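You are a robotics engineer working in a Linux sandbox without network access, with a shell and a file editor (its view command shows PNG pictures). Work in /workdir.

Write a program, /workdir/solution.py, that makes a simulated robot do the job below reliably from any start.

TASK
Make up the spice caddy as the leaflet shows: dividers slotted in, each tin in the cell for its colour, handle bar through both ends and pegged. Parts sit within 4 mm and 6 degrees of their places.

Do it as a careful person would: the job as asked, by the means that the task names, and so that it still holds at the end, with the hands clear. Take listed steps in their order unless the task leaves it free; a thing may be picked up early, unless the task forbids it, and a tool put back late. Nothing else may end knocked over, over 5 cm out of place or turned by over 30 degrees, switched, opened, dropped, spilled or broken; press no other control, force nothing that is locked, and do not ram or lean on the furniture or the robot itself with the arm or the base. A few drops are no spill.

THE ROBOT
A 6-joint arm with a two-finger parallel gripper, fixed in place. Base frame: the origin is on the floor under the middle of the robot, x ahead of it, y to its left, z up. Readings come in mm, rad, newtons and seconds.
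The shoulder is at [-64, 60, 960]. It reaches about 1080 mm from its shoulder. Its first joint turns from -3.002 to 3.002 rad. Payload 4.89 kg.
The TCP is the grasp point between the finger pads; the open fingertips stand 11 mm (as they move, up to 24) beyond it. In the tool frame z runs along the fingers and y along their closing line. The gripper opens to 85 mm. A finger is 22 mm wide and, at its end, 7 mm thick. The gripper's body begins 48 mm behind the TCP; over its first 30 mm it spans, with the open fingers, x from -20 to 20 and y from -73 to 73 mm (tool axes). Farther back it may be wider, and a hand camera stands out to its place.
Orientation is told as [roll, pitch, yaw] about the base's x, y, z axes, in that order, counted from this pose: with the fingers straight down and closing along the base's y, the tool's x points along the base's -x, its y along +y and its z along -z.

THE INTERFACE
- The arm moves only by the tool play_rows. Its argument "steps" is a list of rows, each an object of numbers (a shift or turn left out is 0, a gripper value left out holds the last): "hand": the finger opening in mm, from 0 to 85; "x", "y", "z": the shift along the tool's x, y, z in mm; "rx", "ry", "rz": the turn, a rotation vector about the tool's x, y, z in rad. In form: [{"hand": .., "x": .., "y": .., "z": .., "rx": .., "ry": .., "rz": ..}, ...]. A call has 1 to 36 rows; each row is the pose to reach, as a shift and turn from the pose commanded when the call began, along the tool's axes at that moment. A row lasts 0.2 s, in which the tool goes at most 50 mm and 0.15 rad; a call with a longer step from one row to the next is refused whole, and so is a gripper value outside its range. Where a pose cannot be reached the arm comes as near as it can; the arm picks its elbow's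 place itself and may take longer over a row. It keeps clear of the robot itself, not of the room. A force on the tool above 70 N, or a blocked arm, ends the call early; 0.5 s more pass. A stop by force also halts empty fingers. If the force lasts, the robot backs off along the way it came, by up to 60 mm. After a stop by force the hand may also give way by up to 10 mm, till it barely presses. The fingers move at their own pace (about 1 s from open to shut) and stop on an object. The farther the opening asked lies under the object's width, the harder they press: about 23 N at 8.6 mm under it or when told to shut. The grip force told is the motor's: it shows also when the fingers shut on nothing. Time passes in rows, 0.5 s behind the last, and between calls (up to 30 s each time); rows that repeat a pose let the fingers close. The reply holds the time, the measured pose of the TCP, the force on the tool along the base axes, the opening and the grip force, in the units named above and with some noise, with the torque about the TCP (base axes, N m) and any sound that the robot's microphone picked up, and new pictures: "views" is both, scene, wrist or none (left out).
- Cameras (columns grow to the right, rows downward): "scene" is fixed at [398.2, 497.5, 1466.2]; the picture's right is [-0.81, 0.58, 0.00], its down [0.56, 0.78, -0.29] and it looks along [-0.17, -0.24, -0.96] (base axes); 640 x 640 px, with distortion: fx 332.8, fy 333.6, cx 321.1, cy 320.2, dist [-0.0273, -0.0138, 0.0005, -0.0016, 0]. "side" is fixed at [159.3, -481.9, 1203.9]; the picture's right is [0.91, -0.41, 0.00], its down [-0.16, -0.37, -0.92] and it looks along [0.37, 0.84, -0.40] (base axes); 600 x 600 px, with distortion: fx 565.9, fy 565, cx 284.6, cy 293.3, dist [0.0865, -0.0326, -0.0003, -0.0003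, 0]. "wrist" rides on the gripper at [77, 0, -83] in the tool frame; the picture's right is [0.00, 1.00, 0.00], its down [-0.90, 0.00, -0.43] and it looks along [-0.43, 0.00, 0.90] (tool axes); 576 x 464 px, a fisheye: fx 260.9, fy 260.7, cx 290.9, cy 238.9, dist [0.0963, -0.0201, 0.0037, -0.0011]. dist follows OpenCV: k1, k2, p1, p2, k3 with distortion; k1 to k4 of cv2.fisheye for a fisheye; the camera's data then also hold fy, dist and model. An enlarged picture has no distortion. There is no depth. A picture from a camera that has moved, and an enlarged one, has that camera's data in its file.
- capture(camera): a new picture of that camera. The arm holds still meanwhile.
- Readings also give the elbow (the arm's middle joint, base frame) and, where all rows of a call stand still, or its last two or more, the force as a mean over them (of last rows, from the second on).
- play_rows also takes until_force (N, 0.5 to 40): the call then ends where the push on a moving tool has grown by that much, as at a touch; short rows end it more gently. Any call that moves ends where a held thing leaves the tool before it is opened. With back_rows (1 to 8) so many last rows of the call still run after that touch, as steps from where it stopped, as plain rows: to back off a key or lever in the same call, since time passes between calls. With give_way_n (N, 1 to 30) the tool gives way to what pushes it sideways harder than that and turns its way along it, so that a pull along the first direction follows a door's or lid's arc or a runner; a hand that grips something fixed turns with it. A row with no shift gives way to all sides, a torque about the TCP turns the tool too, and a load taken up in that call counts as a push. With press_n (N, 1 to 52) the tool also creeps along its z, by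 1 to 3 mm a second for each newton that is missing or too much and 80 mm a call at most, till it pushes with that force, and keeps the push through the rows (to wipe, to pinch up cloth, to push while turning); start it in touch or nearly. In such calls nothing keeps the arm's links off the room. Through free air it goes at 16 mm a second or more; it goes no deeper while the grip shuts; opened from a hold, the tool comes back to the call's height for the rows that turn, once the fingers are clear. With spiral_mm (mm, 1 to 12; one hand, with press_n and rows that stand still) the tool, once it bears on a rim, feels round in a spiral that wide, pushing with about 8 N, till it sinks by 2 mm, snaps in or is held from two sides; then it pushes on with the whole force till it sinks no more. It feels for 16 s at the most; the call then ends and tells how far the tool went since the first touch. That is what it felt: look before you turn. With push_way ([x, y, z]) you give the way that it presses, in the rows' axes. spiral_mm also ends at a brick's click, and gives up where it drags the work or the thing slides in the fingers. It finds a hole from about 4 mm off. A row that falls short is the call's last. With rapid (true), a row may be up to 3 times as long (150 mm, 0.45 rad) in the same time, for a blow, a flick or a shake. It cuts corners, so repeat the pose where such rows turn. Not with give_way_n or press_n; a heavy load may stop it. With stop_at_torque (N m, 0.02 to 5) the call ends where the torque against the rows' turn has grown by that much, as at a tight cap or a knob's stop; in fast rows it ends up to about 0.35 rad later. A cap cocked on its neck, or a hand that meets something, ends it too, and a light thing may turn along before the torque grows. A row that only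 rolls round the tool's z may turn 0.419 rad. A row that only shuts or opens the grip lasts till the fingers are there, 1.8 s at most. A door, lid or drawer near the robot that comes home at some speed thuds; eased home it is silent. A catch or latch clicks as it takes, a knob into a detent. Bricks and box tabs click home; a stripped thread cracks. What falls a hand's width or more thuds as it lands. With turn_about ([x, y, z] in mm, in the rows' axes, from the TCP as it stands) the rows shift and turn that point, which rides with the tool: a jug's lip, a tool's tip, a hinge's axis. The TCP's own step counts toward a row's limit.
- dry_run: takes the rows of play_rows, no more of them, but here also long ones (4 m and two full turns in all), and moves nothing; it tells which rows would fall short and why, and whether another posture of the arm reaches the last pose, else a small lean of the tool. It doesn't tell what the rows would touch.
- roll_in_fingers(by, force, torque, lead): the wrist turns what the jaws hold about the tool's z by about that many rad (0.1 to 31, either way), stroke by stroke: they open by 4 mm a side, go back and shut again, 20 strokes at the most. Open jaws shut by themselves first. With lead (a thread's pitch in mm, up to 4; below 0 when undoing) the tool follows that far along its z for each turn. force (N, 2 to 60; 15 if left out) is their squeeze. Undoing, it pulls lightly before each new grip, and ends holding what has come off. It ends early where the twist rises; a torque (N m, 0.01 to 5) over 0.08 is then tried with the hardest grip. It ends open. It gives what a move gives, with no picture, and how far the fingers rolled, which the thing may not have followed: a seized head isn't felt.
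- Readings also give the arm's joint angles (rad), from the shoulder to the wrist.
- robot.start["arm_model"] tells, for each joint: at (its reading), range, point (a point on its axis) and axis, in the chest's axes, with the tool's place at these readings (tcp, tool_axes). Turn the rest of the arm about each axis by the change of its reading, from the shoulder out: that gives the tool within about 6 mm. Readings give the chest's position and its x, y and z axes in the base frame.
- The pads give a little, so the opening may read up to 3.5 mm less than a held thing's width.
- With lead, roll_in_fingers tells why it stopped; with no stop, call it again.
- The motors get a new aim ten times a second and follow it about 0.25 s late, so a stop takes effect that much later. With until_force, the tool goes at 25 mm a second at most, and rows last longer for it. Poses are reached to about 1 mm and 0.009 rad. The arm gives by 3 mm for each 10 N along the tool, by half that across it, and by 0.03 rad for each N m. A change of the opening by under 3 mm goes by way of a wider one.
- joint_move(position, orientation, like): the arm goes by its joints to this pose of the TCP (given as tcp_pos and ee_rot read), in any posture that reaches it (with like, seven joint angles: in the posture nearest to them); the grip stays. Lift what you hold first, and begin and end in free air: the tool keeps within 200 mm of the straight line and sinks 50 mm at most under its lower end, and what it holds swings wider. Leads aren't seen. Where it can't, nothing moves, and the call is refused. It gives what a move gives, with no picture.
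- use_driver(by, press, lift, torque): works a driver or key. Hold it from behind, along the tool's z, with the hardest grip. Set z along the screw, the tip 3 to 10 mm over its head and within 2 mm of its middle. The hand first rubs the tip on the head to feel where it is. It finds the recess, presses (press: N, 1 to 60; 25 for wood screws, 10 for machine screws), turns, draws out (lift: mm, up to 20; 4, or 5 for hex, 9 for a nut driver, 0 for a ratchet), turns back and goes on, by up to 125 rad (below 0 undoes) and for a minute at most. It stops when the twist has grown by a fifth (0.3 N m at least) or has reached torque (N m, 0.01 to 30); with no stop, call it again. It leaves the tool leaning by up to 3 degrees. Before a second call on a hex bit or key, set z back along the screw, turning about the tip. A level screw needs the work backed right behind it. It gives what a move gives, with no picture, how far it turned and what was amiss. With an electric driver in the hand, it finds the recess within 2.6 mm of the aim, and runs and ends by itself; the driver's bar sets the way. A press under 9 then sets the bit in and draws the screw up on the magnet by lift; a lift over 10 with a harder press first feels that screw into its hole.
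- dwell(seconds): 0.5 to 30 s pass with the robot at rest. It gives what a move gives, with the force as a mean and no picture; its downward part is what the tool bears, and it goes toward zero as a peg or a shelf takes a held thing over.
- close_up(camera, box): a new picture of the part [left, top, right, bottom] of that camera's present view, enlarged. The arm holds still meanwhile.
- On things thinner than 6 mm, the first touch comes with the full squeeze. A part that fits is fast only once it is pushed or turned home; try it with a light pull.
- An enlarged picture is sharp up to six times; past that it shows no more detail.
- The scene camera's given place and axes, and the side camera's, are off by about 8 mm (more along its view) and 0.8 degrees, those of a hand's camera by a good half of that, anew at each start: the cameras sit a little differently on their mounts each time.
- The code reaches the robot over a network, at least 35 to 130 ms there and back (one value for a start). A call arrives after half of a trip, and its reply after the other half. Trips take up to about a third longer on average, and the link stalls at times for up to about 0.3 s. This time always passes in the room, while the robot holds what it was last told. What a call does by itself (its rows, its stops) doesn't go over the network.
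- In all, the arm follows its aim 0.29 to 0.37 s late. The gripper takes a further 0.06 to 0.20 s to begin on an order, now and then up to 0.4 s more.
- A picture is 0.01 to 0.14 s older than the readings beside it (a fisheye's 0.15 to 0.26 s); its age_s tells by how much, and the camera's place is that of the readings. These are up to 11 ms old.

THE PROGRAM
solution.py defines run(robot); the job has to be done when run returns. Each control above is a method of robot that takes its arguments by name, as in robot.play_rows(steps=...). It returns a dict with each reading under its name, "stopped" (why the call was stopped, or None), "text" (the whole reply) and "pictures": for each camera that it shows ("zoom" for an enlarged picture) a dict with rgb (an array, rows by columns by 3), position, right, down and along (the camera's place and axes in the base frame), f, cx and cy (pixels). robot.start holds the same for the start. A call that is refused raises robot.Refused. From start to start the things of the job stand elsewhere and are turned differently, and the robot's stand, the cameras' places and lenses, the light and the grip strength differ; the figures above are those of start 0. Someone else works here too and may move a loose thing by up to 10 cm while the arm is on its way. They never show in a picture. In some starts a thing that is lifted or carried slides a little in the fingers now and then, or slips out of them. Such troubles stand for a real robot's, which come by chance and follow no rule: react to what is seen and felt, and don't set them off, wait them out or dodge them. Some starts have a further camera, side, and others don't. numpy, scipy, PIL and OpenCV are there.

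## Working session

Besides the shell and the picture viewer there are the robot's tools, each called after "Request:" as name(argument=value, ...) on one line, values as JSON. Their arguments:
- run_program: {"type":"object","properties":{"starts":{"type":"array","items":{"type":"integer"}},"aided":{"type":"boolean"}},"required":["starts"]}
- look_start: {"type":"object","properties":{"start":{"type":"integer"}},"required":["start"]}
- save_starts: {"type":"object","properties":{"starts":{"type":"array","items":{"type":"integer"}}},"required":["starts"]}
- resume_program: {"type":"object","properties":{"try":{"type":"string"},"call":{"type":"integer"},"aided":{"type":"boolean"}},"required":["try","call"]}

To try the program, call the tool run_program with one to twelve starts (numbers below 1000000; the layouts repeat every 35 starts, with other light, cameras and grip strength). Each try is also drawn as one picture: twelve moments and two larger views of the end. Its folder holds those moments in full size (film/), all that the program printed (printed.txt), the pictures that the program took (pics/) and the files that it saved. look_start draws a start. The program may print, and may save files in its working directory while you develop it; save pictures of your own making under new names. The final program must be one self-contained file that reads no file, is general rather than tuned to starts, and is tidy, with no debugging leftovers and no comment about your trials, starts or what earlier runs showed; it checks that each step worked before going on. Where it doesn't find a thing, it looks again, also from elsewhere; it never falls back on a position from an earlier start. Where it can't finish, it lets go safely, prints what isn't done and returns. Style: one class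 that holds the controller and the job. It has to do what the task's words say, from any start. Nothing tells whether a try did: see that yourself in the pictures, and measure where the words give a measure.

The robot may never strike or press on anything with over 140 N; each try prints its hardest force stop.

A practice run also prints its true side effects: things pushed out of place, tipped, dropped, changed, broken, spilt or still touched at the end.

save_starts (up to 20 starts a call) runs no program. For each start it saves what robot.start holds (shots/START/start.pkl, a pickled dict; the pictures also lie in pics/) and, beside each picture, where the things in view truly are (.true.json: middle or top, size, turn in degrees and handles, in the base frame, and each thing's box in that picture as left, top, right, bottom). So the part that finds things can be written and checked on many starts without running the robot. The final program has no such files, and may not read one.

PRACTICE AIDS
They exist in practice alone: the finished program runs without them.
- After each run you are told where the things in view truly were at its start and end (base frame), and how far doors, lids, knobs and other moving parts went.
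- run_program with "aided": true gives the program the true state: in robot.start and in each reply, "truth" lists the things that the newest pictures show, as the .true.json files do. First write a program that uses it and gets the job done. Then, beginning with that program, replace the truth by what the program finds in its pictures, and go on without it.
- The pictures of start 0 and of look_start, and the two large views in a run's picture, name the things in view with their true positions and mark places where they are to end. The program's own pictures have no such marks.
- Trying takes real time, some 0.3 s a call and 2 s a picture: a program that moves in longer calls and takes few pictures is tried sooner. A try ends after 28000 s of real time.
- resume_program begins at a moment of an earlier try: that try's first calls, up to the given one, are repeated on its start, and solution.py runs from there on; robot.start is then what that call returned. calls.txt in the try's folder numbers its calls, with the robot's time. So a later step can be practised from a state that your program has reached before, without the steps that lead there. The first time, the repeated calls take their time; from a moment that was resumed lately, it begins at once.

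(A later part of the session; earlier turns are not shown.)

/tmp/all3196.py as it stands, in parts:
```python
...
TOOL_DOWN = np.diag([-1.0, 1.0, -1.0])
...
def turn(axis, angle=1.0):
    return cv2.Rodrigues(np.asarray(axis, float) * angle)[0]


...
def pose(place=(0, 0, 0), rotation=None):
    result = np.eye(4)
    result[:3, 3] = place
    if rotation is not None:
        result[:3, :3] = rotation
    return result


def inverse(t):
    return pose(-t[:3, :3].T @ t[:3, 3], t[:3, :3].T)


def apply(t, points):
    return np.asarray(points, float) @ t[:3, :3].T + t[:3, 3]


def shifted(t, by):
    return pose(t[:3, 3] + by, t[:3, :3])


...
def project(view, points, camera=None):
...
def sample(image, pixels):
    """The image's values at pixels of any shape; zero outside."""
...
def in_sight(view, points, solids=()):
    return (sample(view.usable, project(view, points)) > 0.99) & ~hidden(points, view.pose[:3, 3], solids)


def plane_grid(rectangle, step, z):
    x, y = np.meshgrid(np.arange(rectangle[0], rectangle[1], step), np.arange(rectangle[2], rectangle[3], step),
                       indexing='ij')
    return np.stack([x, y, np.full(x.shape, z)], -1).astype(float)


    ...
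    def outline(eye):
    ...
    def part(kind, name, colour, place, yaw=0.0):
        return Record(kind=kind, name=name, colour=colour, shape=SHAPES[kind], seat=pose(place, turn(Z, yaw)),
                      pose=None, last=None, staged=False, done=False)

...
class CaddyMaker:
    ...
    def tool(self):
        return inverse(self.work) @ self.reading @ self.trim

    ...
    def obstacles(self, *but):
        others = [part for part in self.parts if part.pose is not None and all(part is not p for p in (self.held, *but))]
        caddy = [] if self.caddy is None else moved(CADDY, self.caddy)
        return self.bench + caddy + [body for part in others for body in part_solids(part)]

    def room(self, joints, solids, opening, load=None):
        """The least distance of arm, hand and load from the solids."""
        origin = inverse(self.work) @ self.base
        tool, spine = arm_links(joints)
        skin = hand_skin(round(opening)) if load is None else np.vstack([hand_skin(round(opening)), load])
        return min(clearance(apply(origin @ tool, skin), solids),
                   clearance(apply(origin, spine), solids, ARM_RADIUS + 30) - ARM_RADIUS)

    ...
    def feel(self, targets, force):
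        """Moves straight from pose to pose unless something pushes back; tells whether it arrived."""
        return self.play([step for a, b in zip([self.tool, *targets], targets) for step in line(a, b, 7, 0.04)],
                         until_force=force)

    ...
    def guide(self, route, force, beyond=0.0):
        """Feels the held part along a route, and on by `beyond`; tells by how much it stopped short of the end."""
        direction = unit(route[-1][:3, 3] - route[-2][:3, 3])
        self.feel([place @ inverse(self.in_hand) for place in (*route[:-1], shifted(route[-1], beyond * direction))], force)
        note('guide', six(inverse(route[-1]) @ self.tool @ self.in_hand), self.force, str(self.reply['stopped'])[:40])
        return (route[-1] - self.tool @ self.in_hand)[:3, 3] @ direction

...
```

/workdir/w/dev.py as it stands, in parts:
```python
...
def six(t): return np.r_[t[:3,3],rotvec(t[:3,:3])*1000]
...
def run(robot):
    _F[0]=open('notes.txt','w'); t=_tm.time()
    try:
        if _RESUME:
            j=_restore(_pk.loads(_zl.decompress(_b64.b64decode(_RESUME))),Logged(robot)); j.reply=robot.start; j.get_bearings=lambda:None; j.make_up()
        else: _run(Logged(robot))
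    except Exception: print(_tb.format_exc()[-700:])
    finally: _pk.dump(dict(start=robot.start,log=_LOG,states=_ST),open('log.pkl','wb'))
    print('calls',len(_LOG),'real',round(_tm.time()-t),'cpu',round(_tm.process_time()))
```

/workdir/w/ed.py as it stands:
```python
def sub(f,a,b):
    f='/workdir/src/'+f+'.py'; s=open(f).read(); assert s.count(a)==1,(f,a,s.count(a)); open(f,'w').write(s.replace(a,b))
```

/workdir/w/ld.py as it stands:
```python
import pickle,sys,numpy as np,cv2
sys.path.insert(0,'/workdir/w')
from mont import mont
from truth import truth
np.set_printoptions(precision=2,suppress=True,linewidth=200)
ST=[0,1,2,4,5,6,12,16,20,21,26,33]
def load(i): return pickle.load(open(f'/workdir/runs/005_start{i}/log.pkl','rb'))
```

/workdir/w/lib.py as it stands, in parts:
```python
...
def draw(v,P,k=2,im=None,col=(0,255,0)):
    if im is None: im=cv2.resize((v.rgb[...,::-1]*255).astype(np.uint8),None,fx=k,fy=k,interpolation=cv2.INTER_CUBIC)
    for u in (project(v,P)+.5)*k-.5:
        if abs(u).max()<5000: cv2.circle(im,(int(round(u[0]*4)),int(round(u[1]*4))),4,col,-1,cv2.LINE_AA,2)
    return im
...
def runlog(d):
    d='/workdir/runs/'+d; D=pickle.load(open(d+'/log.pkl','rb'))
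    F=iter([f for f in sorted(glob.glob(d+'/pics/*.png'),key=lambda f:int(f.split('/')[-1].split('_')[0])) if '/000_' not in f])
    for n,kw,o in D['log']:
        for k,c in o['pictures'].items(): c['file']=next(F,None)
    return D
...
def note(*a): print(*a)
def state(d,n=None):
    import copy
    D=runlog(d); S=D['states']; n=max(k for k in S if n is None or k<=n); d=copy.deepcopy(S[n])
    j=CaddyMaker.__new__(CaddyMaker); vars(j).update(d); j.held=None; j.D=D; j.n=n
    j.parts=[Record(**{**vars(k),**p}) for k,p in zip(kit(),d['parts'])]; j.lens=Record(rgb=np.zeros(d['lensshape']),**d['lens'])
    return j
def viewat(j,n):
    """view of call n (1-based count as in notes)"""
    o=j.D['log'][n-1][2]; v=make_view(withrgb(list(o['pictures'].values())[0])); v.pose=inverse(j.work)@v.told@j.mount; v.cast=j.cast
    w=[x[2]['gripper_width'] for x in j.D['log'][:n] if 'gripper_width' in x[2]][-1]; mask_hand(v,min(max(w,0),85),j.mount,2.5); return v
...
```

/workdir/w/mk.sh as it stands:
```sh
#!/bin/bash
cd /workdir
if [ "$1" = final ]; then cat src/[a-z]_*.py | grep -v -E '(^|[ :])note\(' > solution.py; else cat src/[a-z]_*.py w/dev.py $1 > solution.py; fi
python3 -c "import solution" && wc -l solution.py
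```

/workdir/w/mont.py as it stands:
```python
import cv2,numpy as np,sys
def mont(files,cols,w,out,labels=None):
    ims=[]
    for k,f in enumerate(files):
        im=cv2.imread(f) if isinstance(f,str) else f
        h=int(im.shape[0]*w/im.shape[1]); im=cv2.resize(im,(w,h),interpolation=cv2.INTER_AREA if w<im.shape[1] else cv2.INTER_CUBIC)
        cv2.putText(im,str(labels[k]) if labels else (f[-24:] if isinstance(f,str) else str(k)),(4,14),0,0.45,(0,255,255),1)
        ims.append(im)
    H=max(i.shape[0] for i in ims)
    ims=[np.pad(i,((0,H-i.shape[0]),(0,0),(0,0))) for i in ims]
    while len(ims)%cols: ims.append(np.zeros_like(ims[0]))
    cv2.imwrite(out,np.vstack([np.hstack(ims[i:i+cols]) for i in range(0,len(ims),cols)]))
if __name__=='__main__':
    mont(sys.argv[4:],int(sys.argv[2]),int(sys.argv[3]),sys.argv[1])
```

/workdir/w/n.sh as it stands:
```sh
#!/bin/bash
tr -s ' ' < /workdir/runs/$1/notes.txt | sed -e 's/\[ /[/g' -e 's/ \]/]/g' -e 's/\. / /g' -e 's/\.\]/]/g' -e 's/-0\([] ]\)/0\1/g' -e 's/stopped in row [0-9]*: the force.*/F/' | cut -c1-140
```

Request:
resume_program(try="010_start2", call=92)

```text
start 2: the program ran to its end; ended at 237 s after 39 calls; force stops 0; side effects: none; picture: runs/011_start2/film.png
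truly, at the start (base frame, mm): short divider middle [530.0, 552.0, 768.0], turned 0.0 degrees; short divider middle [530.0, 598.0, 768.0], turned 0.0 degrees; short divider middle [530.0, 108.0, 768.0], turned 0.0 degrees; short divider middle [530.0, 62.0, 768.0], turned 0.0 degrees; long divider middle [540.0, 330.0, 768.0], turned -90.0 degrees; black spice tin middle [615.0, 662.0, 790.0], turned -107.0 degrees; green spice tin middle [824.0, 9.0, 780.0], turned -150.0 degrees; pink spice tin middle [753.0, 679.0, 790.0], turned 88.0 degrees; white spice tin middle [726.0, -53.0, 780.0], turned 140.0 degrees; blue spice tin middle [840.0, 51.0, 761.0], turned 71.0 degrees; red spice tin middle [578.0, -23.0, 790.0], turned 11.0 degrees; yellow spice tin middle [407.0, 489.0, 780.0], turned -55.0 degrees; purple spice tin middle [644.0, -74.0, 780.0], turned 17.0 degrees; orange spice tin middle [482.0, 739.0, 780.0], turned -165.0 degrees; teal spice tin middle [835.0, 583.0, 780.0], turned -16.0 degrees; handle bar middle [488.0, 330.0, 768.0], turned -90.0 degrees
truly, at the end (base frame, mm): short divider middle [530.0, 552.0, 768.0], turned 0.0 degrees; short divider middle [530.0, 598.0, 768.0], turned 0.0 degrees; short divider middle [530.0, 108.0, 768.0], turned 0.0 degrees; short divider middle [660.0, 243.0, 786.0], turned 0.0 degrees; long divider middle [540.0, 330.0, 768.0], turned -90.0 degrees; black spice tin middle [615.0, 662.0, 790.0], turned -107.0 degrees; green spice tin middle [824.0, 9.0, 780.0], turned -150.0 degrees; pink spice tin middle [753.0, 679.0, 790.0], turned 88.0 degrees; white spice tin middle [726.0, -53.0, 780.0], turned 140.0 degrees; blue spice tin middle [840.0, 51.0, 761.0], turned 71.0 degrees; red spice tin middle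 [578.0, -23.0, 790.0], turned 10.0 degrees; yellow spice tin middle [407.0, 489.0, 780.0], turned -55.0 degrees; purple spice tin middle [644.0, -74.0, 780.0], turned 17.0 degrees; orange spice tin middle [482.0, 739.0, 780.0], turned -165.0 degrees; teal spice tin middle [835.0, 583.0, 780.0], turned -16.0 degrees; handle bar middle [488.0, 330.0, 768.0], turned -90.0 degrees
calls 39 real 86 cpu 1
```

```bash
cd /workdir; w/n.sh $(ls -t runs | head -1)
```

```text
[1] in hand short divider 1 [-0.1 -0.5 -0.2 -1.2 9.5 1.8] 0.86 4.9
[2] in hand short divider 1 [-0.2 -0.1 0.3 -0.7 2.7 1.2] 0.86 4.9
[3] caddy [-0.3 -0.5 -0.2 0 0 -1] 0.92
[4] (0, 0, 42) [0.6 0.3 42 -1.6 2.5 -1.9] [0.9 0.1 0.8] [30 -30 10]
[5] (0, 0, 38) [-0.8 -0.4 38 -1.6 2.5 -1.9] [0.4 -1 -0.8] [-20 20 10]
[6] (0, 0, 35) [-0.4 0.5 35 -1.6 2.5 7.1] [0.4 -0.4 0.1] [0 -40 0]
[7] (0, 0, 32) [0.5 0.4 32 6.2 -1.5 -1.5] [-0.1 1.1 -0.3] [10 -30 40]
[8] (0, 0, 28) [0.6 0.2 28.8 -1.6 -8.5 -0.9] [0.3 2.3 1.1] [100 -40 80]
[9] (0, 0, 22) [0 0.3 21.8 -1.6 2.5 1.1] [-0.2 2.8 1.2] [110 -30 60]
[10] (0, 0, 16) [-0.5 0.2 16 1.8 2.5 1.1] [0.3 4.2 0.9] [80 -30 40]
[11] (1, 0, 16) [-0.1 0.2 16 2.7 4.5 0.6] [-1.6 5.3 0.6] [100 10 10]
[12] (2, 0, 16) [0.3 -0.1 15.9 1.9 2.5 -0.9] [-7.6 3.3 2.3] [80 110 40]
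[13] (0, 0, 16) [0.4 -0.1 15.8 1.9 2.5 -0.9] [-6.7 2.6 1.4] [80 130 70]
[14] (-1, 0, 16) [0.3 -0.1 15.4 -2.5 -4.5 -0.4] [-2.5 5.2 -1.3] [140 120 20]
[15] (-2, 0, 16) [-0.3 0 15.6 -3.4 -11.5 0.1] [1.7 5.3 -1.1] [210 -30 40]
[16] (0, 0, 16) [-0.2 0.1 16.9 1.9 9.5 1.1] [-0.9 3.8 -0.7] [120 -10 20]
[17] (0, 1, 16) [-0.2 -0.1 15.7 -1.6 0.5 3.1] [0.5 1.3 -0.3] [30 -10 50]
[18] (0, 2, 16) [0 1.2 16.7 -3.3 0.5 -0.9] [1.1 -1.6 0.6] [-60 -20 160]
[19] (0, 0, 16) [-0.3 0.9 15.5 -0.7 0.5 -8.4] [0.4 0.7 0.8] [0 10 -20]
[20] (0, -1, 16) [0.2 0.3 15.6 5.3 0.5 1] [0.2 4.9 -0.2] [150 -20 -40]
[21] (0, -2, 16) [-0.3 -0.6 16.1 1.8 -2.5 1.1] [-0.6 7.9 -0.8] [180 60 -50]
[22] (0, 0, 14) [0 -0.5 15.6 1.8 -2.5 1.1] [-2.2 7.4 4.3] [170 70 0]
[23] (0, 0, 10) [-0.3 -0.9 9.7 -1.6 0.5 1.1] [-0.8 5.5 2.1] [140 20 -20]
[24] (0, 0, 8) [-0.4 -1 7.1 -3.3 0.5 2.1] [-2 3.7 1.9] [110 -10 0]
[25] (0, 0, 6) [-0.4 -1 6.7 -4.2 2.5 2.6] [-4.9 2.7 2.9] [90 -10 10]
[26] (0, 0, 4) [-0.3 -0.2 3.4 2.7 2.5 -4.4] [-7.2 -0.5 2.7] [-10 20 10]
[27] (0, 0, 2) [-0.2 -0.2 2.8 0.1 -4.5 -4.9] [-7.4 -0.3 3.6] [0 -50 20]
[28] (0, 0, 0) [-0.2 -0.2 2.1 -3.3 -2.5 2.1] [-9.6 -3.2 10] [-90 -70 -50]
[29] (0, 0, -2) [0.1 -0.2 0.9 0.1 7.5 4.1] [-8.5 -0.8 15.2] [-40 80 20]
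[30] (0, 0, -4) [0.1 0.1 0.8 4.4 9.5 -2.5] [-11.3 -0.8 27] [-70 440 10]
[31] (0, 0, 0) [0.3 0.1 0.3 -4.2 0.5 -0.4] [-11 -1.1 29] [-40 600 -30]
[32] (0, 0, 3) [0.3 0 0.4 -1.6 -0.5 0.1] [-5.7 2.1 20.4] [30 540 10]
[33] (0, 0, 6) [0.3 0 0.3 4.4 -2.5 -0.4] [-2.7 1 8.6] [10 400 -40]
[34] (0, 0, 12) [0.2 0.3 8.9 -1.6 -11.5 -0.9] [-1.9 -0.9 0.6] [-30 100 10]
[35] in hand short divider 1 [-0.8 -0.1 0.1 -0.4 -9 0.6] 0.86 4.8
[36] caddy [0.2 -1.3 0 0 0 0] 0.95
[39] measure short divider 1 [0.4 -0.1 0.2] [0.1 2.5 -0.7] 0.91
```

```bash
cd /workdir/w && python3 - <<'EOF'
from ed import sub
sub('q_job',"""        self.feel([place @ inverse(self.in_hand) for place in (*route[:-1], shifted(route[-1], beyond * direction))], force)
        note('guide', six(inverse(route[-1]) @ self.tool @ self.in_hand), self.force, str(self.reply['stopped'])[:40])
        return (route[-1] - self.tool @ self.in_hand)[:3, 3] @ direction
""","""        tools = [place @ inverse(self.in_hand) for place in (*route[:-1], shifted(route[-1], beyond * direction))]
        short = np.inf
        while True:
            arrived = self.feel(tools, force)
            note('guide', six(inverse(route[-1]) @ self.tool @ self.in_hand), self.force, arrived)
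            before, short = short, (tools[-1] - self.tool)[:3, 3] @ direction - beyond
            if arrived or short < 1.5 or short > before - 1.5:
                return short
            tools = [tool for tool in tools if (tool - self.tool)[:3, 3] @ direction > -1]
""")
sub('q_job',"self.guide(route, 5, 0 if","self.guide(route, 12 if 'divider' in part.kind else 6, 0 if")
EOF
./mk.sh
```

```text
1381 solution.py
```

Request:
run_program(starts=[2,6])

```text
start 2: the program ran to its end; ended at 443 s after 207 calls; force stops 0; side effects: sc tin blue is still touched; picture: runs/012_start2/film.png
truly, at the start (base frame, mm): short divider middle [530.0, 552.0, 768.0], turned 0.0 degrees; short divider middle [530.0, 598.0, 768.0], turned 0.0 degrees; short divider middle [530.0, 108.0, 768.0], turned 0.0 degrees; short divider middle [530.0, 62.0, 768.0], turned 0.0 degrees; long divider middle [540.0, 330.0, 768.0], turned -90.0 degrees; black spice tin middle [615.0, 662.0, 790.0], turned -107.0 degrees; green spice tin middle [824.0, 9.0, 780.0], turned -150.0 degrees; pink spice tin middle [753.0, 679.0, 790.0], turned 88.0 degrees; white spice tin middle [726.0, -53.0, 780.0], turned 140.0 degrees; blue spice tin middle [840.0, 51.0, 761.0], turned 71.0 degrees; red spice tin middle [578.0, -23.0, 790.0], turned 11.0 degrees; yellow spice tin middle [407.0, 489.0, 780.0], turned -55.0 degrees; purple spice tin middle [644.0, -74.0, 780.0], turned 17.0 degrees; orange spice tin middle [482.0, 739.0, 780.0], turned -165.0 degrees; teal spice tin middle [835.0, 583.0, 780.0], turned -16.0 degrees; handle bar middle [488.0, 330.0, 768.0], turned -90.0 degrees
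truly, at the end (base frame, mm): short divider middle [660.0, 359.0, 786.0], turned 0.0 degrees; short divider middle [660.0, 417.0, 786.0], turned 0.0 degrees; short divider middle [660.0, 301.0, 786.0], turned 0.0 degrees; short divider middle [660.0, 243.0, 786.0], turned 0.0 degrees; long divider middle [660.0, 329.0, 786.0], turned -90.0 degrees; black spice tin middle [690.0, 447.0, 808.0], turned 140.0 degrees; green spice tin middle [690.0, 388.0, 808.0], turned -90.0 degrees; pink spice tin middle [691.0, 332.0, 808.0], turned 101.0 degrees; white spice tin middle [690.0, 273.0, 808.0], turned -155.0 degrees; blue spice tin middle [638.0, 591.0, 773.0], turned -77.0 degrees; red spice tin middle [578.0, -23.0, 790.0], turned 10.0 degrees; yellow spice tin middle [407.0, 489.0, 780.0], turned -55.0 degrees; purple spice tin middle [644.0, -74.0, 780.0], turned 17.0 degrees; orange spice tin middle [482.0, 739.0, 780.0], turned -165.0 degrees; teal spice tin middle [835.0, 583.0, 780.0], turned -16.0 degrees; handle bar middle [488.0, 330.0, 768.0], turned -90.0 degrees
short divider 3: it slipped out of the fingers
short divider 4: it slipped out of the fingers
  File "solution.py", line 1362, in _advance
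    _ST[len(_LOG)]=_snap(self); return _adv(self,part,*a,**k)
                                       ~~~~^^^^^^^^^^^^^^^^^^
  File "solution.py", line 1316, in advance
    self.carry_out(part, plan)
    ~~~~~~~~~~~~~~^^^^^^^^^^^^
  File "solution.py", line 1222, in carry_out
    if self.guide(route, 12 if 'divider' in part.kind else 6, 0 if part.kind == 'bar' else 3) < 6:
       ~~~~~~~~~~^^^^^^^^^^^^^^^^^^^^^^^^^^^^^^^^^^^^^^^^^^^^^^^^^^^^^^^^^^^^^^^^^^^^^^^^^^^^
  File "solution.py", line 1195, in guide
    direction = unit(route[-1][:3, 3] - route[-2][:3, 3])
                                        ~~~~~^^^^
IndexError: list index out of range

calls 207 real 379 cpu 42

start 6: the program ran to its end; ended at 354 s after 165 calls; force stops 0; side effects: sc tin pink is still touched; picture: runs/012_start6/film.png
truly, at the start (base frame, mm): short divider middle [480.0, 602.0, 768.0], turned 0.0 degrees; short divider middle [480.0, 648.0, 768.0], turned 0.0 degrees; short divider middle [480.0, 158.0, 768.0], turned 0.0 degrees; short divider middle [480.0, 112.0, 768.0], turned 0.0 degrees; long divider middle [490.0, 380.0, 768.0], turned -90.0 degrees; black spice tin middle [368.0, 413.0, 780.0], turned 56.0 degrees; green spice tin middle [771.0, 60.0, 780.0], turned -70.0 degrees; pink spice tin middle [815.0, 642.0, 761.0], turned -88.0 degrees; white spice tin middle [692.0, 59.0, 790.0], turned -159.0 degrees; blue spice tin middle [685.0, 178.0, 790.0], turned 20.0 degrees; red spice tin middle [378.0, 233.0, 780.0], turned -55.0 degrees; yellow spice tin middle [605.0, 794.0, 780.0], turned -53.0 degrees; purple spice tin middle [554.0, -26.0, 780.0], turned -50.0 degrees; orange spice tin middle [416.0, 806.0, 762.0], turned 5.0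 degrees; teal spice tin middle [618.0, 644.0, 790.0], turned 39.0 degrees; handle bar middle [438.0, 380.0, 768.0], turned -90.0 degrees
truly, at the end (base frame, mm): short divider middle [610.0, 409.0, 786.0], turned 0.0 degrees; short divider middle [610.0, 467.0, 786.0], turned 0.0 degrees; short divider middle [610.0, 351.0, 786.0], turned 0.0 degrees; short divider middle [610.0, 293.0, 786.0], turned 0.0 degrees; long divider middle [610.0, 380.0, 786.0], turned -90.0 degrees; black spice tin middle [639.0, 495.0, 808.0], turned 110.0 degrees; green spice tin middle [639.0, 439.0, 808.0], turned -10.0 degrees; pink spice tin middle [591.0, 117.0, 772.0], turned 106.0 degrees; white spice tin middle [692.0, 59.0, 790.0], turned -159.0 degrees; blue spice tin middle [685.0, 178.0, 790.0], turned 20.0 degrees; red spice tin middle [378.0, 233.0, 780.0], turned -55.0 degrees; yellow spice tin middle [605.0, 794.0, 780.0], turned -53.0 degrees; purple spice tin middle [554.0, -26.0, 780.0], turned -50.0 degrees; orange spice tin middle [416.0, 806.0, 762.0], turned 5.0 degrees; teal spice tin middle [618.0, 644.0, 790.0], turned 39.0 degrees; handle bar middle [438.0, 380.0, 768.0], turned -90.0 degrees
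  File "solution.py", line 1362, in _advance
    _ST[len(_LOG)]=_snap(self); return _adv(self,part,*a,**k)
                                       ~~~~^^^^^^^^^^^^^^^^^^
  File "solution.py", line 1316, in advance
    self.carry_out(part, plan)
    ~~~~~~~~~~~~~~^^^^^^^^^^^^
  File "solution.py", line 1222, in carry_out
    if self.guide(route, 12 if 'divider' in part.kind else 6, 0 if part.kind == 'bar' else 3) < 6:
       ~~~~~~~~~~^^^^^^^^^^^^^^^^^^^^^^^^^^^^^^^^^^^^^^^^^^^^^^^^^^^^^^^^^^^^^^^^^^^^^^^^^^^^
  File "solution.py", line 1195, in guide
    direction = unit(route[-1][:3, 3] - route[-2][:3, 3])
                                        ~~~~~^^^^
IndexError: list index out of range

calls 165 real 308 cpu 35
```

```bash
cd /workdir; w/n.sh 012_start2 | awk -F'[][]' '$2>79' | grep -v -E 'True$|grasp|caddy' | head -70
```

```text
[80] measure short divider 2 [-0.4 -0.2 -0.3] [0.2 5.4 -1.8] 0.92
[80] seated? short divider 2 [0.4 0.2 1.5] [-0.1 -0.3]
[80] plan short divider 3 0.0 hold [0 0 23.3 0 0 0] 21 to [0 29.5 35.9]
[82] measure short divider 3 [-0.2 0.2 -0.1] [-0.5 0.3 1.7] 0.93
[85] TROUBLE short divider 3 it slipped out of the fingers
[89] found short divider 3 [-128.8 221.7 18.5] [0 0 1] 0.9 0.12 2
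[89] plan short divider 3 0.0 hold [0 0 23.3 0 0 0] 21 to [0 29.5 35.9]
[91] measure short divider 3 [-0.1 0.1 -0.1] [-0.9 0.1 0.4] 0.93
[98] in hand short divider 3 [-0.2 0.4 0.4 1.2 -4.9 0.6] 0.87 4.9
[103] measure short divider 3 [0.1 -0.2 0.1] [0.1 -4 -1.3] 0.91
[103] seated? short divider 3 [0.5 -0.1 -0.1] [-0.3 -0.1]
[103] plan short divider 4 8.9 hold [-23.2 0 19.9 0 -700 0] 21 to [-0.2 87.1 35.9]
[105] measure short divider 4 [0.3 0.2 -0.2] [-0.6 0.3 0.2] 0.92
[108] TROUBLE short divider 4 it slipped out of the fingers
[112] found short divider 4 [-132.6 267.7 18.4] [0 0 1] 0.94 0.1 2
[112] plan short divider 4 9.1 hold [-23.2 0 19.9 0 -700 0] 21 to [-0.2 87.1 35.9]
[114] measure short divider 4 [0.4 0.5 -0.1] [-0.4 -0.6 1.3] 0.88
[121] in hand short divider 4 [-1 0.3 -0.6 0.2 8.7 0.8] 0.69 4.8
[126] measure short divider 4 [0.3 -0.3 -0.3] [0.4 -11.5 -2.9] 0.89
[126] seated? short divider 4 [0.7 0.1 0.4] [-0.6 -0.3]
[126] plan long divider 0.2 hold [0 0 23.3 0 0 0] 21 to [-0.2 0 35.9]
[128] measure long divider [-0.2 0.4 0.1] [-0.1 0 -0.3] 0.96
[135] in hand long divider [-0.2 0.2 -0.6 0.1 12.4 1.6] 0.88 4.7
[140] measure long divider [0.5 1.2 0.7] [-1.7 0 0.8] 0.96
[140] seated? long divider [1.1 -0.4 2.4] [0.3 -0.1]
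[140] plan black tin 0.2 hold [0 0 38 0 0 0] 60 to [29.8 115 57.6]
[142] measure black tin [-0.3 0.1 0.2] [0.3 -2.2 -0.2] 0.82
[149] in hand black tin [-0.5 0.3 -0.1 -1.8 5.6 0] 0.85 43.8
[151] guide [-0.5 0.4 0.5 3.3 2.2 2.9] [0 0.2 0.5] False
[154] measure black tin [0.2 0.6 0] [1.4 -4.1 0.1] 0.76
[154] seated? black tin [0.5 1.2 0.5] [-0.4 -0.3]
[154] plan green tin 0.0 hold [0 0 38 0 0 0] 60 to [30.1 57.9 57.7]
[156] measure green tin [-0.2 0.1 0.3] [-2.1 -1.1 0.2] 0.92
[163] in hand green tin [-1.5 0.2 0.6 -2.8 25 0] 0.89 44.2
[165] guide [-0.4 0.3 -0.6 2.2 7 0.9] [0.4 0.6 0.7] False
[168] measure green tin [-0.1 -0.2 1] [7.1 -8.3 0.1] 0.9
[168] seated? green tin [-0.5 -0.3 0.4] [-0.1 -0.2]
[168] plan pink tin 2.1 hold [-2.9 0 37.5 0 -300 0] 60 to [29.7 -0.6 58]
[170] measure pink tin [-0.3 0.1 0.3] [-0.3 1.2 -0.2] 0.9
[177] in hand pink tin [1.1 0.2 -1.2 -0.8 -7.4 0.3] 0.79 44.0
[179] guide [0.2 0.2 1.4 -6.6 -2.3 2.4] [0.5 1.1 0.7] False
[182] measure pink tin [0.6 0.1 0] [4.5 5.3 -0.1] 0.84
[182] seated? pink tin [0.5 0.4 1.4] [-0.1 -0.1]
[182] plan white tin 0.0 hold [0 0 38 0 0 0] 60 to [30 -57.5 57.6]
[184] measure white tin [-0.3 0.1 0.5] [0.5 -1.9 1.2] 0.86
[191] in hand white tin [0 0.2 -0.1 1.7 -3.1 0] 0.86 44.0
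[193] guide [0.6 0.7 0.8 2.1 -0.9 -4.8] [0.3 0.9 0] False
[196] measure white tin [0 -0.3 0.4] [0.6 -2.5 0.1] 0.89
[196] seated? white tin [-0.1 0.6 1.2] [-0.1 -0.2]
[196] plan blue tin 3.0 hold [-12 0 -25 0 -1570.8 0] 60 to [-20 260 21.7]
[198] measure blue tin [-0.4 0.3 0.2] [0.1 0.3 0.1] 0.93
[204] guide [-2 -0.2 0.2 -5.7 -5.9 4.8] [0.3 -0.2 0.6] False
[207] in hand blue tin [0.5 0.2 0.2 0 -2.6 -0.1] 0.6 42.8
```

```bash
cd /workdir/w && python3 - <<'EOF'
from ed import sub
sub('p_plan',"for z in (70, 40)]","for z in (75, 52, 40)]")
sub('p_plan',"[[shifted(lying, 30 * Z), lying]]","[[shifted(lying, rise * Z) for rise in (35, 12, 0)]]")
EOF
sed -i 's/print(_tb.format_exc()\[-700:\])/note(_tb.format_exc()[-600:]); print(_tb.format_exc().strip().split("\\n")[-1])/' dev.py
./mk.sh
```

```text
1381 solution.py
```

Request:
run_program(starts=[6])

```text
start 6: the program ran to its end; ended at 178 s after 82 calls; force stops 0; side effects: sc cross3 is still touched; picture: runs/013_start6/film.png
truly, at the start (base frame, mm): short divider middle [480.0, 602.0, 768.0], turned 0.0 degrees; short divider middle [480.0, 648.0, 768.0], turned 0.0 degrees; short divider middle [480.0, 158.0, 768.0], turned 0.0 degrees; short divider middle [480.0, 112.0, 768.0], turned 0.0 degrees; long divider middle [490.0, 380.0, 768.0], turned -90.0 degrees; black spice tin middle [368.0, 413.0, 780.0], turned 56.0 degrees; green spice tin middle [771.0, 60.0, 780.0], turned -70.0 degrees; pink spice tin middle [815.0, 642.0, 761.0], turned -88.0 degrees; white spice tin middle [692.0, 59.0, 790.0], turned -159.0 degrees; blue spice tin middle [685.0, 178.0, 790.0], turned 20.0 degrees; red spice tin middle [378.0, 233.0, 780.0], turned -55.0 degrees; yellow spice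 tin middle [605.0, 794.0, 780.0], turned -53.0 degrees; purple spice tin middle [554.0, -26.0, 780.0], turned -50.0 degrees; orange spice tin middle [416.0, 806.0, 762.0], turned 5.0 degrees; teal spice tin middle [618.0, 644.0, 790.0], turned 39.0 degrees; handle bar middle [438.0, 380.0, 768.0], turned -90.0 degrees
truly, at the end (base frame, mm): short divider middle [480.0, 602.0, 768.0], turned 0.0 degrees; short divider middle [480.0, 648.0, 768.0], turned 0.0 degrees; short divider middle [480.0, 158.0, 768.0], turned 0.0 degrees; short divider middle [616.0, 295.0, 836.0], turned 0.0 degrees; long divider middle [490.0, 380.0, 768.0], turned -90.0 degrees; black spice tin middle [368.0, 413.0, 780.0], turned 56.0 degrees; green spice tin middle [771.0, 60.0, 780.0], turned -70.0 degrees; pink spice tin middle [815.0, 642.0, 761.0], turned -88.0 degrees; white spice tin middle [692.0, 59.0, 790.0], turned -159.0 degrees; blue spice tin middle [685.0, 178.0, 790.0], turned 20.0 degrees; red spice tin middle [378.0, 233.0, 780.0], turned -55.0 degrees; yellow spice tin middle [605.0, 794.0, 780.0], turned -53.0 degrees; purple spice tin middle [554.0, -26.0, 780.0], turned -50.0 degrees; orange spice tin middle [416.0, 806.0, 762.0], turned 5.0 degrees; teal spice tin middle [618.0, 644.0, 790.0], turned 39.0 degrees; handle bar middle [438.0, 380.0, 768.0], turned -90.0 degrees
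short divider 1: it does not go in
<run_path>.Trouble: it does not go in
calls 82 real 156 cpu 35
```

```bash
cd /workdir; w/n.sh 013_start6 | awk -F'[][]' '$2>150' | grep -E 'plan|TROUBLE|seated' | head -70;  w/n.sh 013_start6 | tail -32
```

```text
[61] caddy [-0.1 -0.2 0.1 0 0 -0.6] 0.92
[62] guide [-1.8 0.3 20.5 1.3 -2.8 -2.4] [-1.6 0.3 1.1] False
[63] guide [-1.5 0 19.8 1.3 -2.8 -4.4] [-2.5 1.6 0.5] False
[66] in hand short divider 1 [0.8 -0.1 2.3 -2.7 -3.9 -1.6] 0.83 4.8
[67] caddy [0.1 -0.3 0 0 0 -1] 0.93
[68] guide [-0.8 0.3 16 0.2 11 -2.3] [0.4 0.3 1.7] False
[69] guide [0 -0.1 15.8 -3.5 9 -1] [-0.1 0.4 1.3] False
[72] in hand short divider 1 [0.3 -0.1 2.1 0.1 -7.8 -0.1] 0.65 5.1
[73] caddy [-0.1 -0.4 0.1 0 0 -0.6] 0.92
[74] guide [1.6 0 14.8 -3.2 2.4 -0.5] [0 -0.5 0.9] False
[75] guide [1.4 0 14.7 -3.2 2.4 -0.5] [-1.1 -1 0.7] False
[78] in hand short divider 1 [-0.5 -0.1 0.5 0.9 -16.4 -1] 0.73 5.1
[79] caddy [-0.1 -0.3 0.1 0 0 -0.1] 0.89
[80] guide [0.2 -0.3 13.1 -0.8 3.7 -1.1] [-0.3 -0.5 1.7] False
[81] guide [0.8 -0.5 12.8 0 5.7 -2.8] [-1.1 1.4 0.9] False
[82] TROUBLE short divider 1 it does not go in
[82] py", line 1338, in make_up
 self.fit_in(part)
 ~~~~~~~~~~~^^^^^^
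 File "solution.py", line 1324, in fit_in
 self.advance(part)
 ~~~~~~~~~~~~^^^^^^
 File "solution.py", line 1362, in _advance
 _ST[len(_LOG)]=_snap(self); return _adv(self,part,*a,**k)
 ~~~~^^^^^^^^^^^^^^^^^^
 File "solution.py", line 1308, in advance
 return self.carry_out(part, plan, seating=True)
 ~~~~~~~~~~~~~~^^^^^^^^^^^^^^^^^^^^^^^^^^
 File "solution.py", line 1226, in carry_out
 raise Trouble('it does not go in')
<run_path>.Trouble: it does not go in
```

```bash
cd /workdir/w; w=../w; ./n.sh 013_start6 | awk -F'[][]' '$2>50 && $2<61' | grep -v found; cat > t15.py <<'EOF'
from lib import *
from mont import mont
j=state('013_start6',51); p=j.parts[0]
j.reply=j.D['log'][54][2]; ih=inverse(j.tool)@pose((-130,-268,18))
for n in (62,68,74,80):
    j.reply=j.D['log'][n-1][2]; print(six(j.tool@ih), round(j.room(j.joints,j.obstacles(p),5),1))
j.reply=j.D['log'][58][2]; v=viewat(j,60); pl=j.tool@ih
o=p.shape.outline(apply(inverse(pl),v.pose[:3,3])); Pn=apply(pl,o[:,:3]); Pn=Pn[in_sight(v,Pn)]
im=draw(v,Pn,2); print(im.shape); cv2.imwrite('m.png',im[100:1000,500:1000])
EOF
python3 t15.py
```

```text
[51] calib [610.1 379.1 748.3 -1.3 -0.7 -0.2] [-3.3 1.3 -0.5 5.8 3.2 5] 0.88
[51] plan short divider 1 9.4 hold [23.2 0 19.9 0 700 0] 21 to [0 -87 36]
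[53] measure short divider 1 [0.1 0.1 -0.2] [2.5 -0.6 -0.5] 0.95
[55] grasp short divider 1 [0.6 0.4 -0.2 4.5 0.2 5.9] 4.8 [-0.8 0.4 0.1]
[58] guide [-0.9 0.6 0.4 1.7 3.3 4.4] [-0.7 0 0.1] True
[60] in hand short divider 1 [0 0 1.8 -3.1 -12.4 -3] 0.9 4.8
[ -1.1 -87.3  58.    3.9   9.   -1.2] 10.3
[  1.9 -87.2  54.6   1.   26.   -1.6] 10.1
[  5.7 -87.3  54.9  -2.8  24.   -0.3] 10.2
[  4.  -87.6  54.4  -1.1  43.   -0.6] 10.5
(1152, 1152, 3)
```

View /workdir/w/m.png

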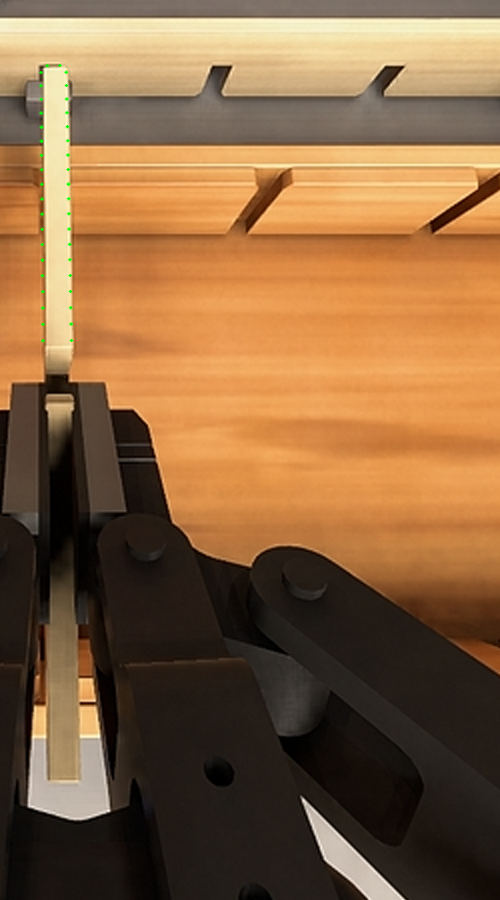

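```bash
cd /workdir/w; cat > t15.py <<'EOF'
from lib import *
from mont import mont
for d in ('013_start6','010_start6'):
    j=state(d,51); p=j.parts[0]
    j.reply=j.D['log'][54][2]; ih=inverse(j.tool)@pose((-130,-268,18))
    for n in range(len(j.D['log'])-(22 if d<'011' else 7),len(j.D['log'])):
        if 'tcp_pos' in j.D['log'][n][2] and len(j.D['log'][n][1]['steps'])>1: j.reply=j.D['log'][n][2]; print(n+1,six(j.tool@ih), j.reply['stopped'] and j.reply['stopped'][:17],len(j.D['log'][n][1]['steps']),j.reply['moment'])
EOF
python3 t15.py; ls ../runs/013_start6/film
```

```text
76 [  2.3 -87.2  84.2   3.9  17.    0.8] None 6 [-0.02, 0.01, -0.02]
80 [  4.  -87.6  54.4  -1.1  43.   -0.6] stopped in row 8: 8 [0.0, 0.08, -0.04]
81 [  4.6 -87.9  54.1  -0.3  45.   -2.3] stopped in row 3: 3 [0.07, 0.18, -0.1]
82 [  4.9 -85.6  85.9  -6.4  31.1   1. ] None 6 [-0.01, 0.0, 0.0]
57 [  0.6 -89.4 105.7   1.5  -3.   -6.3] None 18 [-0.03, -0.02, 0.02]
58 [  0.2 -87.3  79.7   1.5  -3.   -6.3] None 5 [-0.02, -0.03, -0.02]
62 [  1.2 -88.3  69.2  -0.    9.    2. ] stopped in row 5: 8 [0.0, 0.0, -0.03]
63 [  1.2 -89.2  82.8  -0.8   9.    4.7] None 3 [-0.05, -0.01, 0.0]
67 [  1.8 -87.9  69.6 -10.4  24.1  -6.8] stopped in row 5: 8 [-0.02, 0.02, -0.02]
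68 [  2.4 -88.2  83.   -3.7  19.   -5.7] None 3 [0.02, 0.0, 0.02]
72 [  1.8 -88.4  67.2  -5.2  31.    1.7] stopped in row 5: 8 [0.05, -0.04, -0.03]
73 [  2.7 -88.7  85.2 -13.9  35.1  -5.4] None 4 [0.01, -0.01, 0.03]
77 [  3.5 -87.6  67.2  -1.4  56.   -3.6] stopped in row 6: 8 [-0.03, 0.0, -0.02]
78 [  1.2 -88.   86.8  -1.4  56.   -3.6] None 4 [0.0, 0.01, 0.0]
00_0s.png
01_13s.png
02_28s.png
03_42s.png
04_55s.png
05_72s.png
06_78s.png
07_94s.png
08_135s.png
09_150s.png
10_168s.png
11_178s.png
```

```bash
cd /workdir/w; cat > t15.py <<'EOF'
from lib import *
from mont import mont
j=state('013_start6',51); p=j.parts[0]
j.reply=j.D['log'][54][2]; ih=inverse(j.tool)@pose((-130,-268,18)); ims=[]
for n in (60,66,72,78):
    j.reply=j.D['log'][n-2][2]; v=viewat(j,n); pl=j.tool@ih
    g=plane_grid((-70,70,-10,10),0.16,18.); ims.append((sample(v.rgb,project(v,apply(pl,g)))[...,::-1]*255).astype(np.uint8).transpose(1,0,2))
    print(j.reply['time'])
cv2.imwrite('m.png',np.vstack(ims))
for n in (62,63,68,69,74,75): o=j.D['log'][n-1][2]; print(o['time'],o['stopped'][:20],len(j.D['log'][n-1][1]['steps']),o['gripper_width'])
EOF
python3 t15.py
```

```text
149.9
156.7
163.9
171.2
152.5 stopped in row 7: th 8 4.8
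153.8 stopped in row 3: th 4 4.8
159.5 stopped in row 7: th 8 4.8
160.8 stopped in row 3: th 3 5.4
166.8 stopped in row 8: th 8 5.1
168.1 stopped in row 3: th 3 5.1
```

View /workdir/w/m.png

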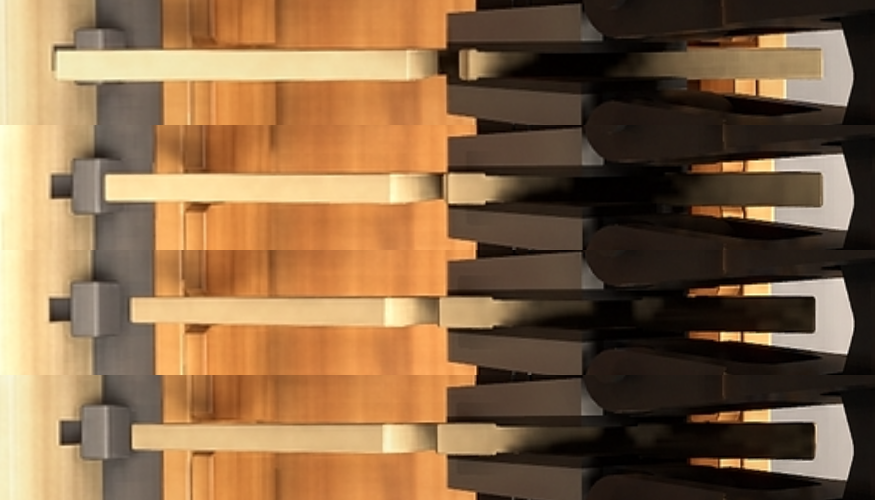

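```bash
cd /workdir/w; cat > t16.py <<'EOF'
from lib import *
np.set_printoptions(precision=2)
rd=lambda o: pose(o['tcp_pos'], Rotation.from_euler('xyz', o['ee_rot']).as_matrix() @ TOOL_DOWN)
for d,a,b in (('011_start2',0,9),('013_start6',0,14),('013_start6',48,60)):
    D=runlog(d); c=rd(D['start']); m=c
    for n,(nm,kw,o) in enumerate(D['log'][:b]):
        if nm!='play_rows': continue
        r=kw['steps'][-1]; s=pose([r.get(k,0) for k in 'xyz'],turn([r.get('r'+k,0) for k in 'xyz'])); c=c@s; m2=rd(o)
        if n>=a: print(n+1,len(kw['steps']),'err',(m2-c)[:3,3],six(m2@inverse(c))[3:].round(1),o['tcp_pos'],o['ee_rot'],o['chest position'])
        m=m2
    print()
EOF
python3 t16.py
```

```text
4 4 err [ 0.62  0.25 -0.11] [-1.6  2.5 -1.9] [695.1, 242.5, 852.0] [-0.002, 0.534, -0.005] [-0.1, -0.2, 960.0]
5 4 err [-0.16 -0.21 -0.22] [-3.2  5.  -3.8] [693.7, 241.8, 848.0] [-0.002, 0.534, -0.005] [-0.1, -0.2, 960.0]
6 4 err [-0.54  0.53 -0.33] [-4.8  7.5  3.3] [694.1, 243.0, 845.0] [-0.002, 0.534, 0.004] [-0.1, -0.2, 960.0]
7 4 err [-0.14  0.67 -0.24] [1.4 6.  1.9] [694.9, 242.4, 842.2] [0.007, 0.53, 0.0] [-0.1, -0.2, 960.0]
8 4 err [0.27 0.94 0.86] [-0.3 -2.5  1. ] [694.9, 242.5, 839.2] [-0.002, 0.523, -0.004] [-0.1, -0.2, 960.0]
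9 4 err [0.32 1.29 0.55] [-1.9 -0.   2.1] [694.5, 242.6, 831.8] [-0.002, 0.534, -0.002] [-0.1, -0.1, 960.0]

1 3 err [-0.8 -1.   0.5] [ 0. -2.  0.] [331.0, 426.5, 1150.5] [0.0, -0.002, 0.002] [0.0, -0.1, 960.0]
2 11 err [ 0.08 -0.88  0.32] [-1.5  2.8 -3. ] [490.2, 293.6, 1209.5] [0.0, -0.145, 0.297] [0.0, -0.1, 960.0]
4 13 err [-0.45  1.    0.33] [ 0.9 -3.4  2.6] [538.0, 14.0, 1083.0] [0.003, 0.189, 0.01] [0.0, -0.1, 960.0]
6 13 err [-0.95 -0.23  0.5 ] [1.6 0.6 1. ] [588.4, -151.9, 1018.8] [0.157, 0.677, -0.717] [0.0, -0.1, 960.0]
8 16 err [-0.41 -0.7  -0.05] [ 1.5 -0.6 -4.9] [405.5, 87.8, 1070.9] [-0.248, -0.241, 0.003] [0.0, -0.1, 960.0]
10 14 err [-0.89  0.43 -0.42] [ 3.4 -0.9 -0.6] [740.3, -27.7, 1083.2] [0.003, 0.196, -0.778] [0.0, -0.1, 960.0]
12 10 err [-1.53  0.26 -0.46] [ 0.8 -1.6 -0.6] [739.8, -170.5, 1026.6] [0.402, 0.525, -0.637] [0.0, -0.1, 960.0]
14 16 err [-1.04 -0.65 -0.  ] [ 3.8 -1.4  2.5] [682.8, 141.5, 1062.0] [-0.424, -0.066, -0.023] [0.0, -0.1, 960.0]

50 21 err [ 0.09 -0.7   0.39] [-1.4  2.1  1.3] [381.2, 750.5, 1074.1] [0.002, -0.307, 0.004] [0.0, -0.1, 960.0]
52 27 err [ 0.13 -0.61 -0.12] [ 2.  -1.8 -0.8] [547.9, 112.7, 839.1] [0.0, 0.698, -0.002] [0.0, -0.1, 960.0]
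54 11 err [-0.07 -0.27  0.39] [ 2.4 -5.6 -1.9] [502.1, 112.2, 787.8] [0.0, 0.698, -0.002] [0.0, -0.1, 960.0]
55 2 err [-0.07 -0.17  0.29] [-5.2 -1.6 -2.4] [502.1, 112.3, 787.7] [-0.01, 0.702, -0.009] [0.0, -0.1, 960.0]
56 6 err [-0.16 -0.07  0.39] [ 0.1  3.4 -2.9] [502.1, 112.2, 827.8] [-0.003, 0.707, -0.005] [0.0, -0.1, 960.0]
57 18 err [ 0.07 -0.69 -0.16] [-2.7 -2.4  0.3] [631.8, 292.6, 875.3] [-0.004, 0.695, 0.0] [0.0, -0.1, 960.0]
58 5 err [-0.65 -0.11  0.14] [-1.   0.9  4.7] [631.3, 293.6, 849.7] [0.002, 0.704, 0.005] [0.0, -0.1, 960.0]
59 1 err [-0.65 -0.11  0.24] [-1.   0.9  4.7] [631.3, 293.6, 849.8] [0.002, 0.704, 0.005] [0.0, -0.1, 960.0]
```

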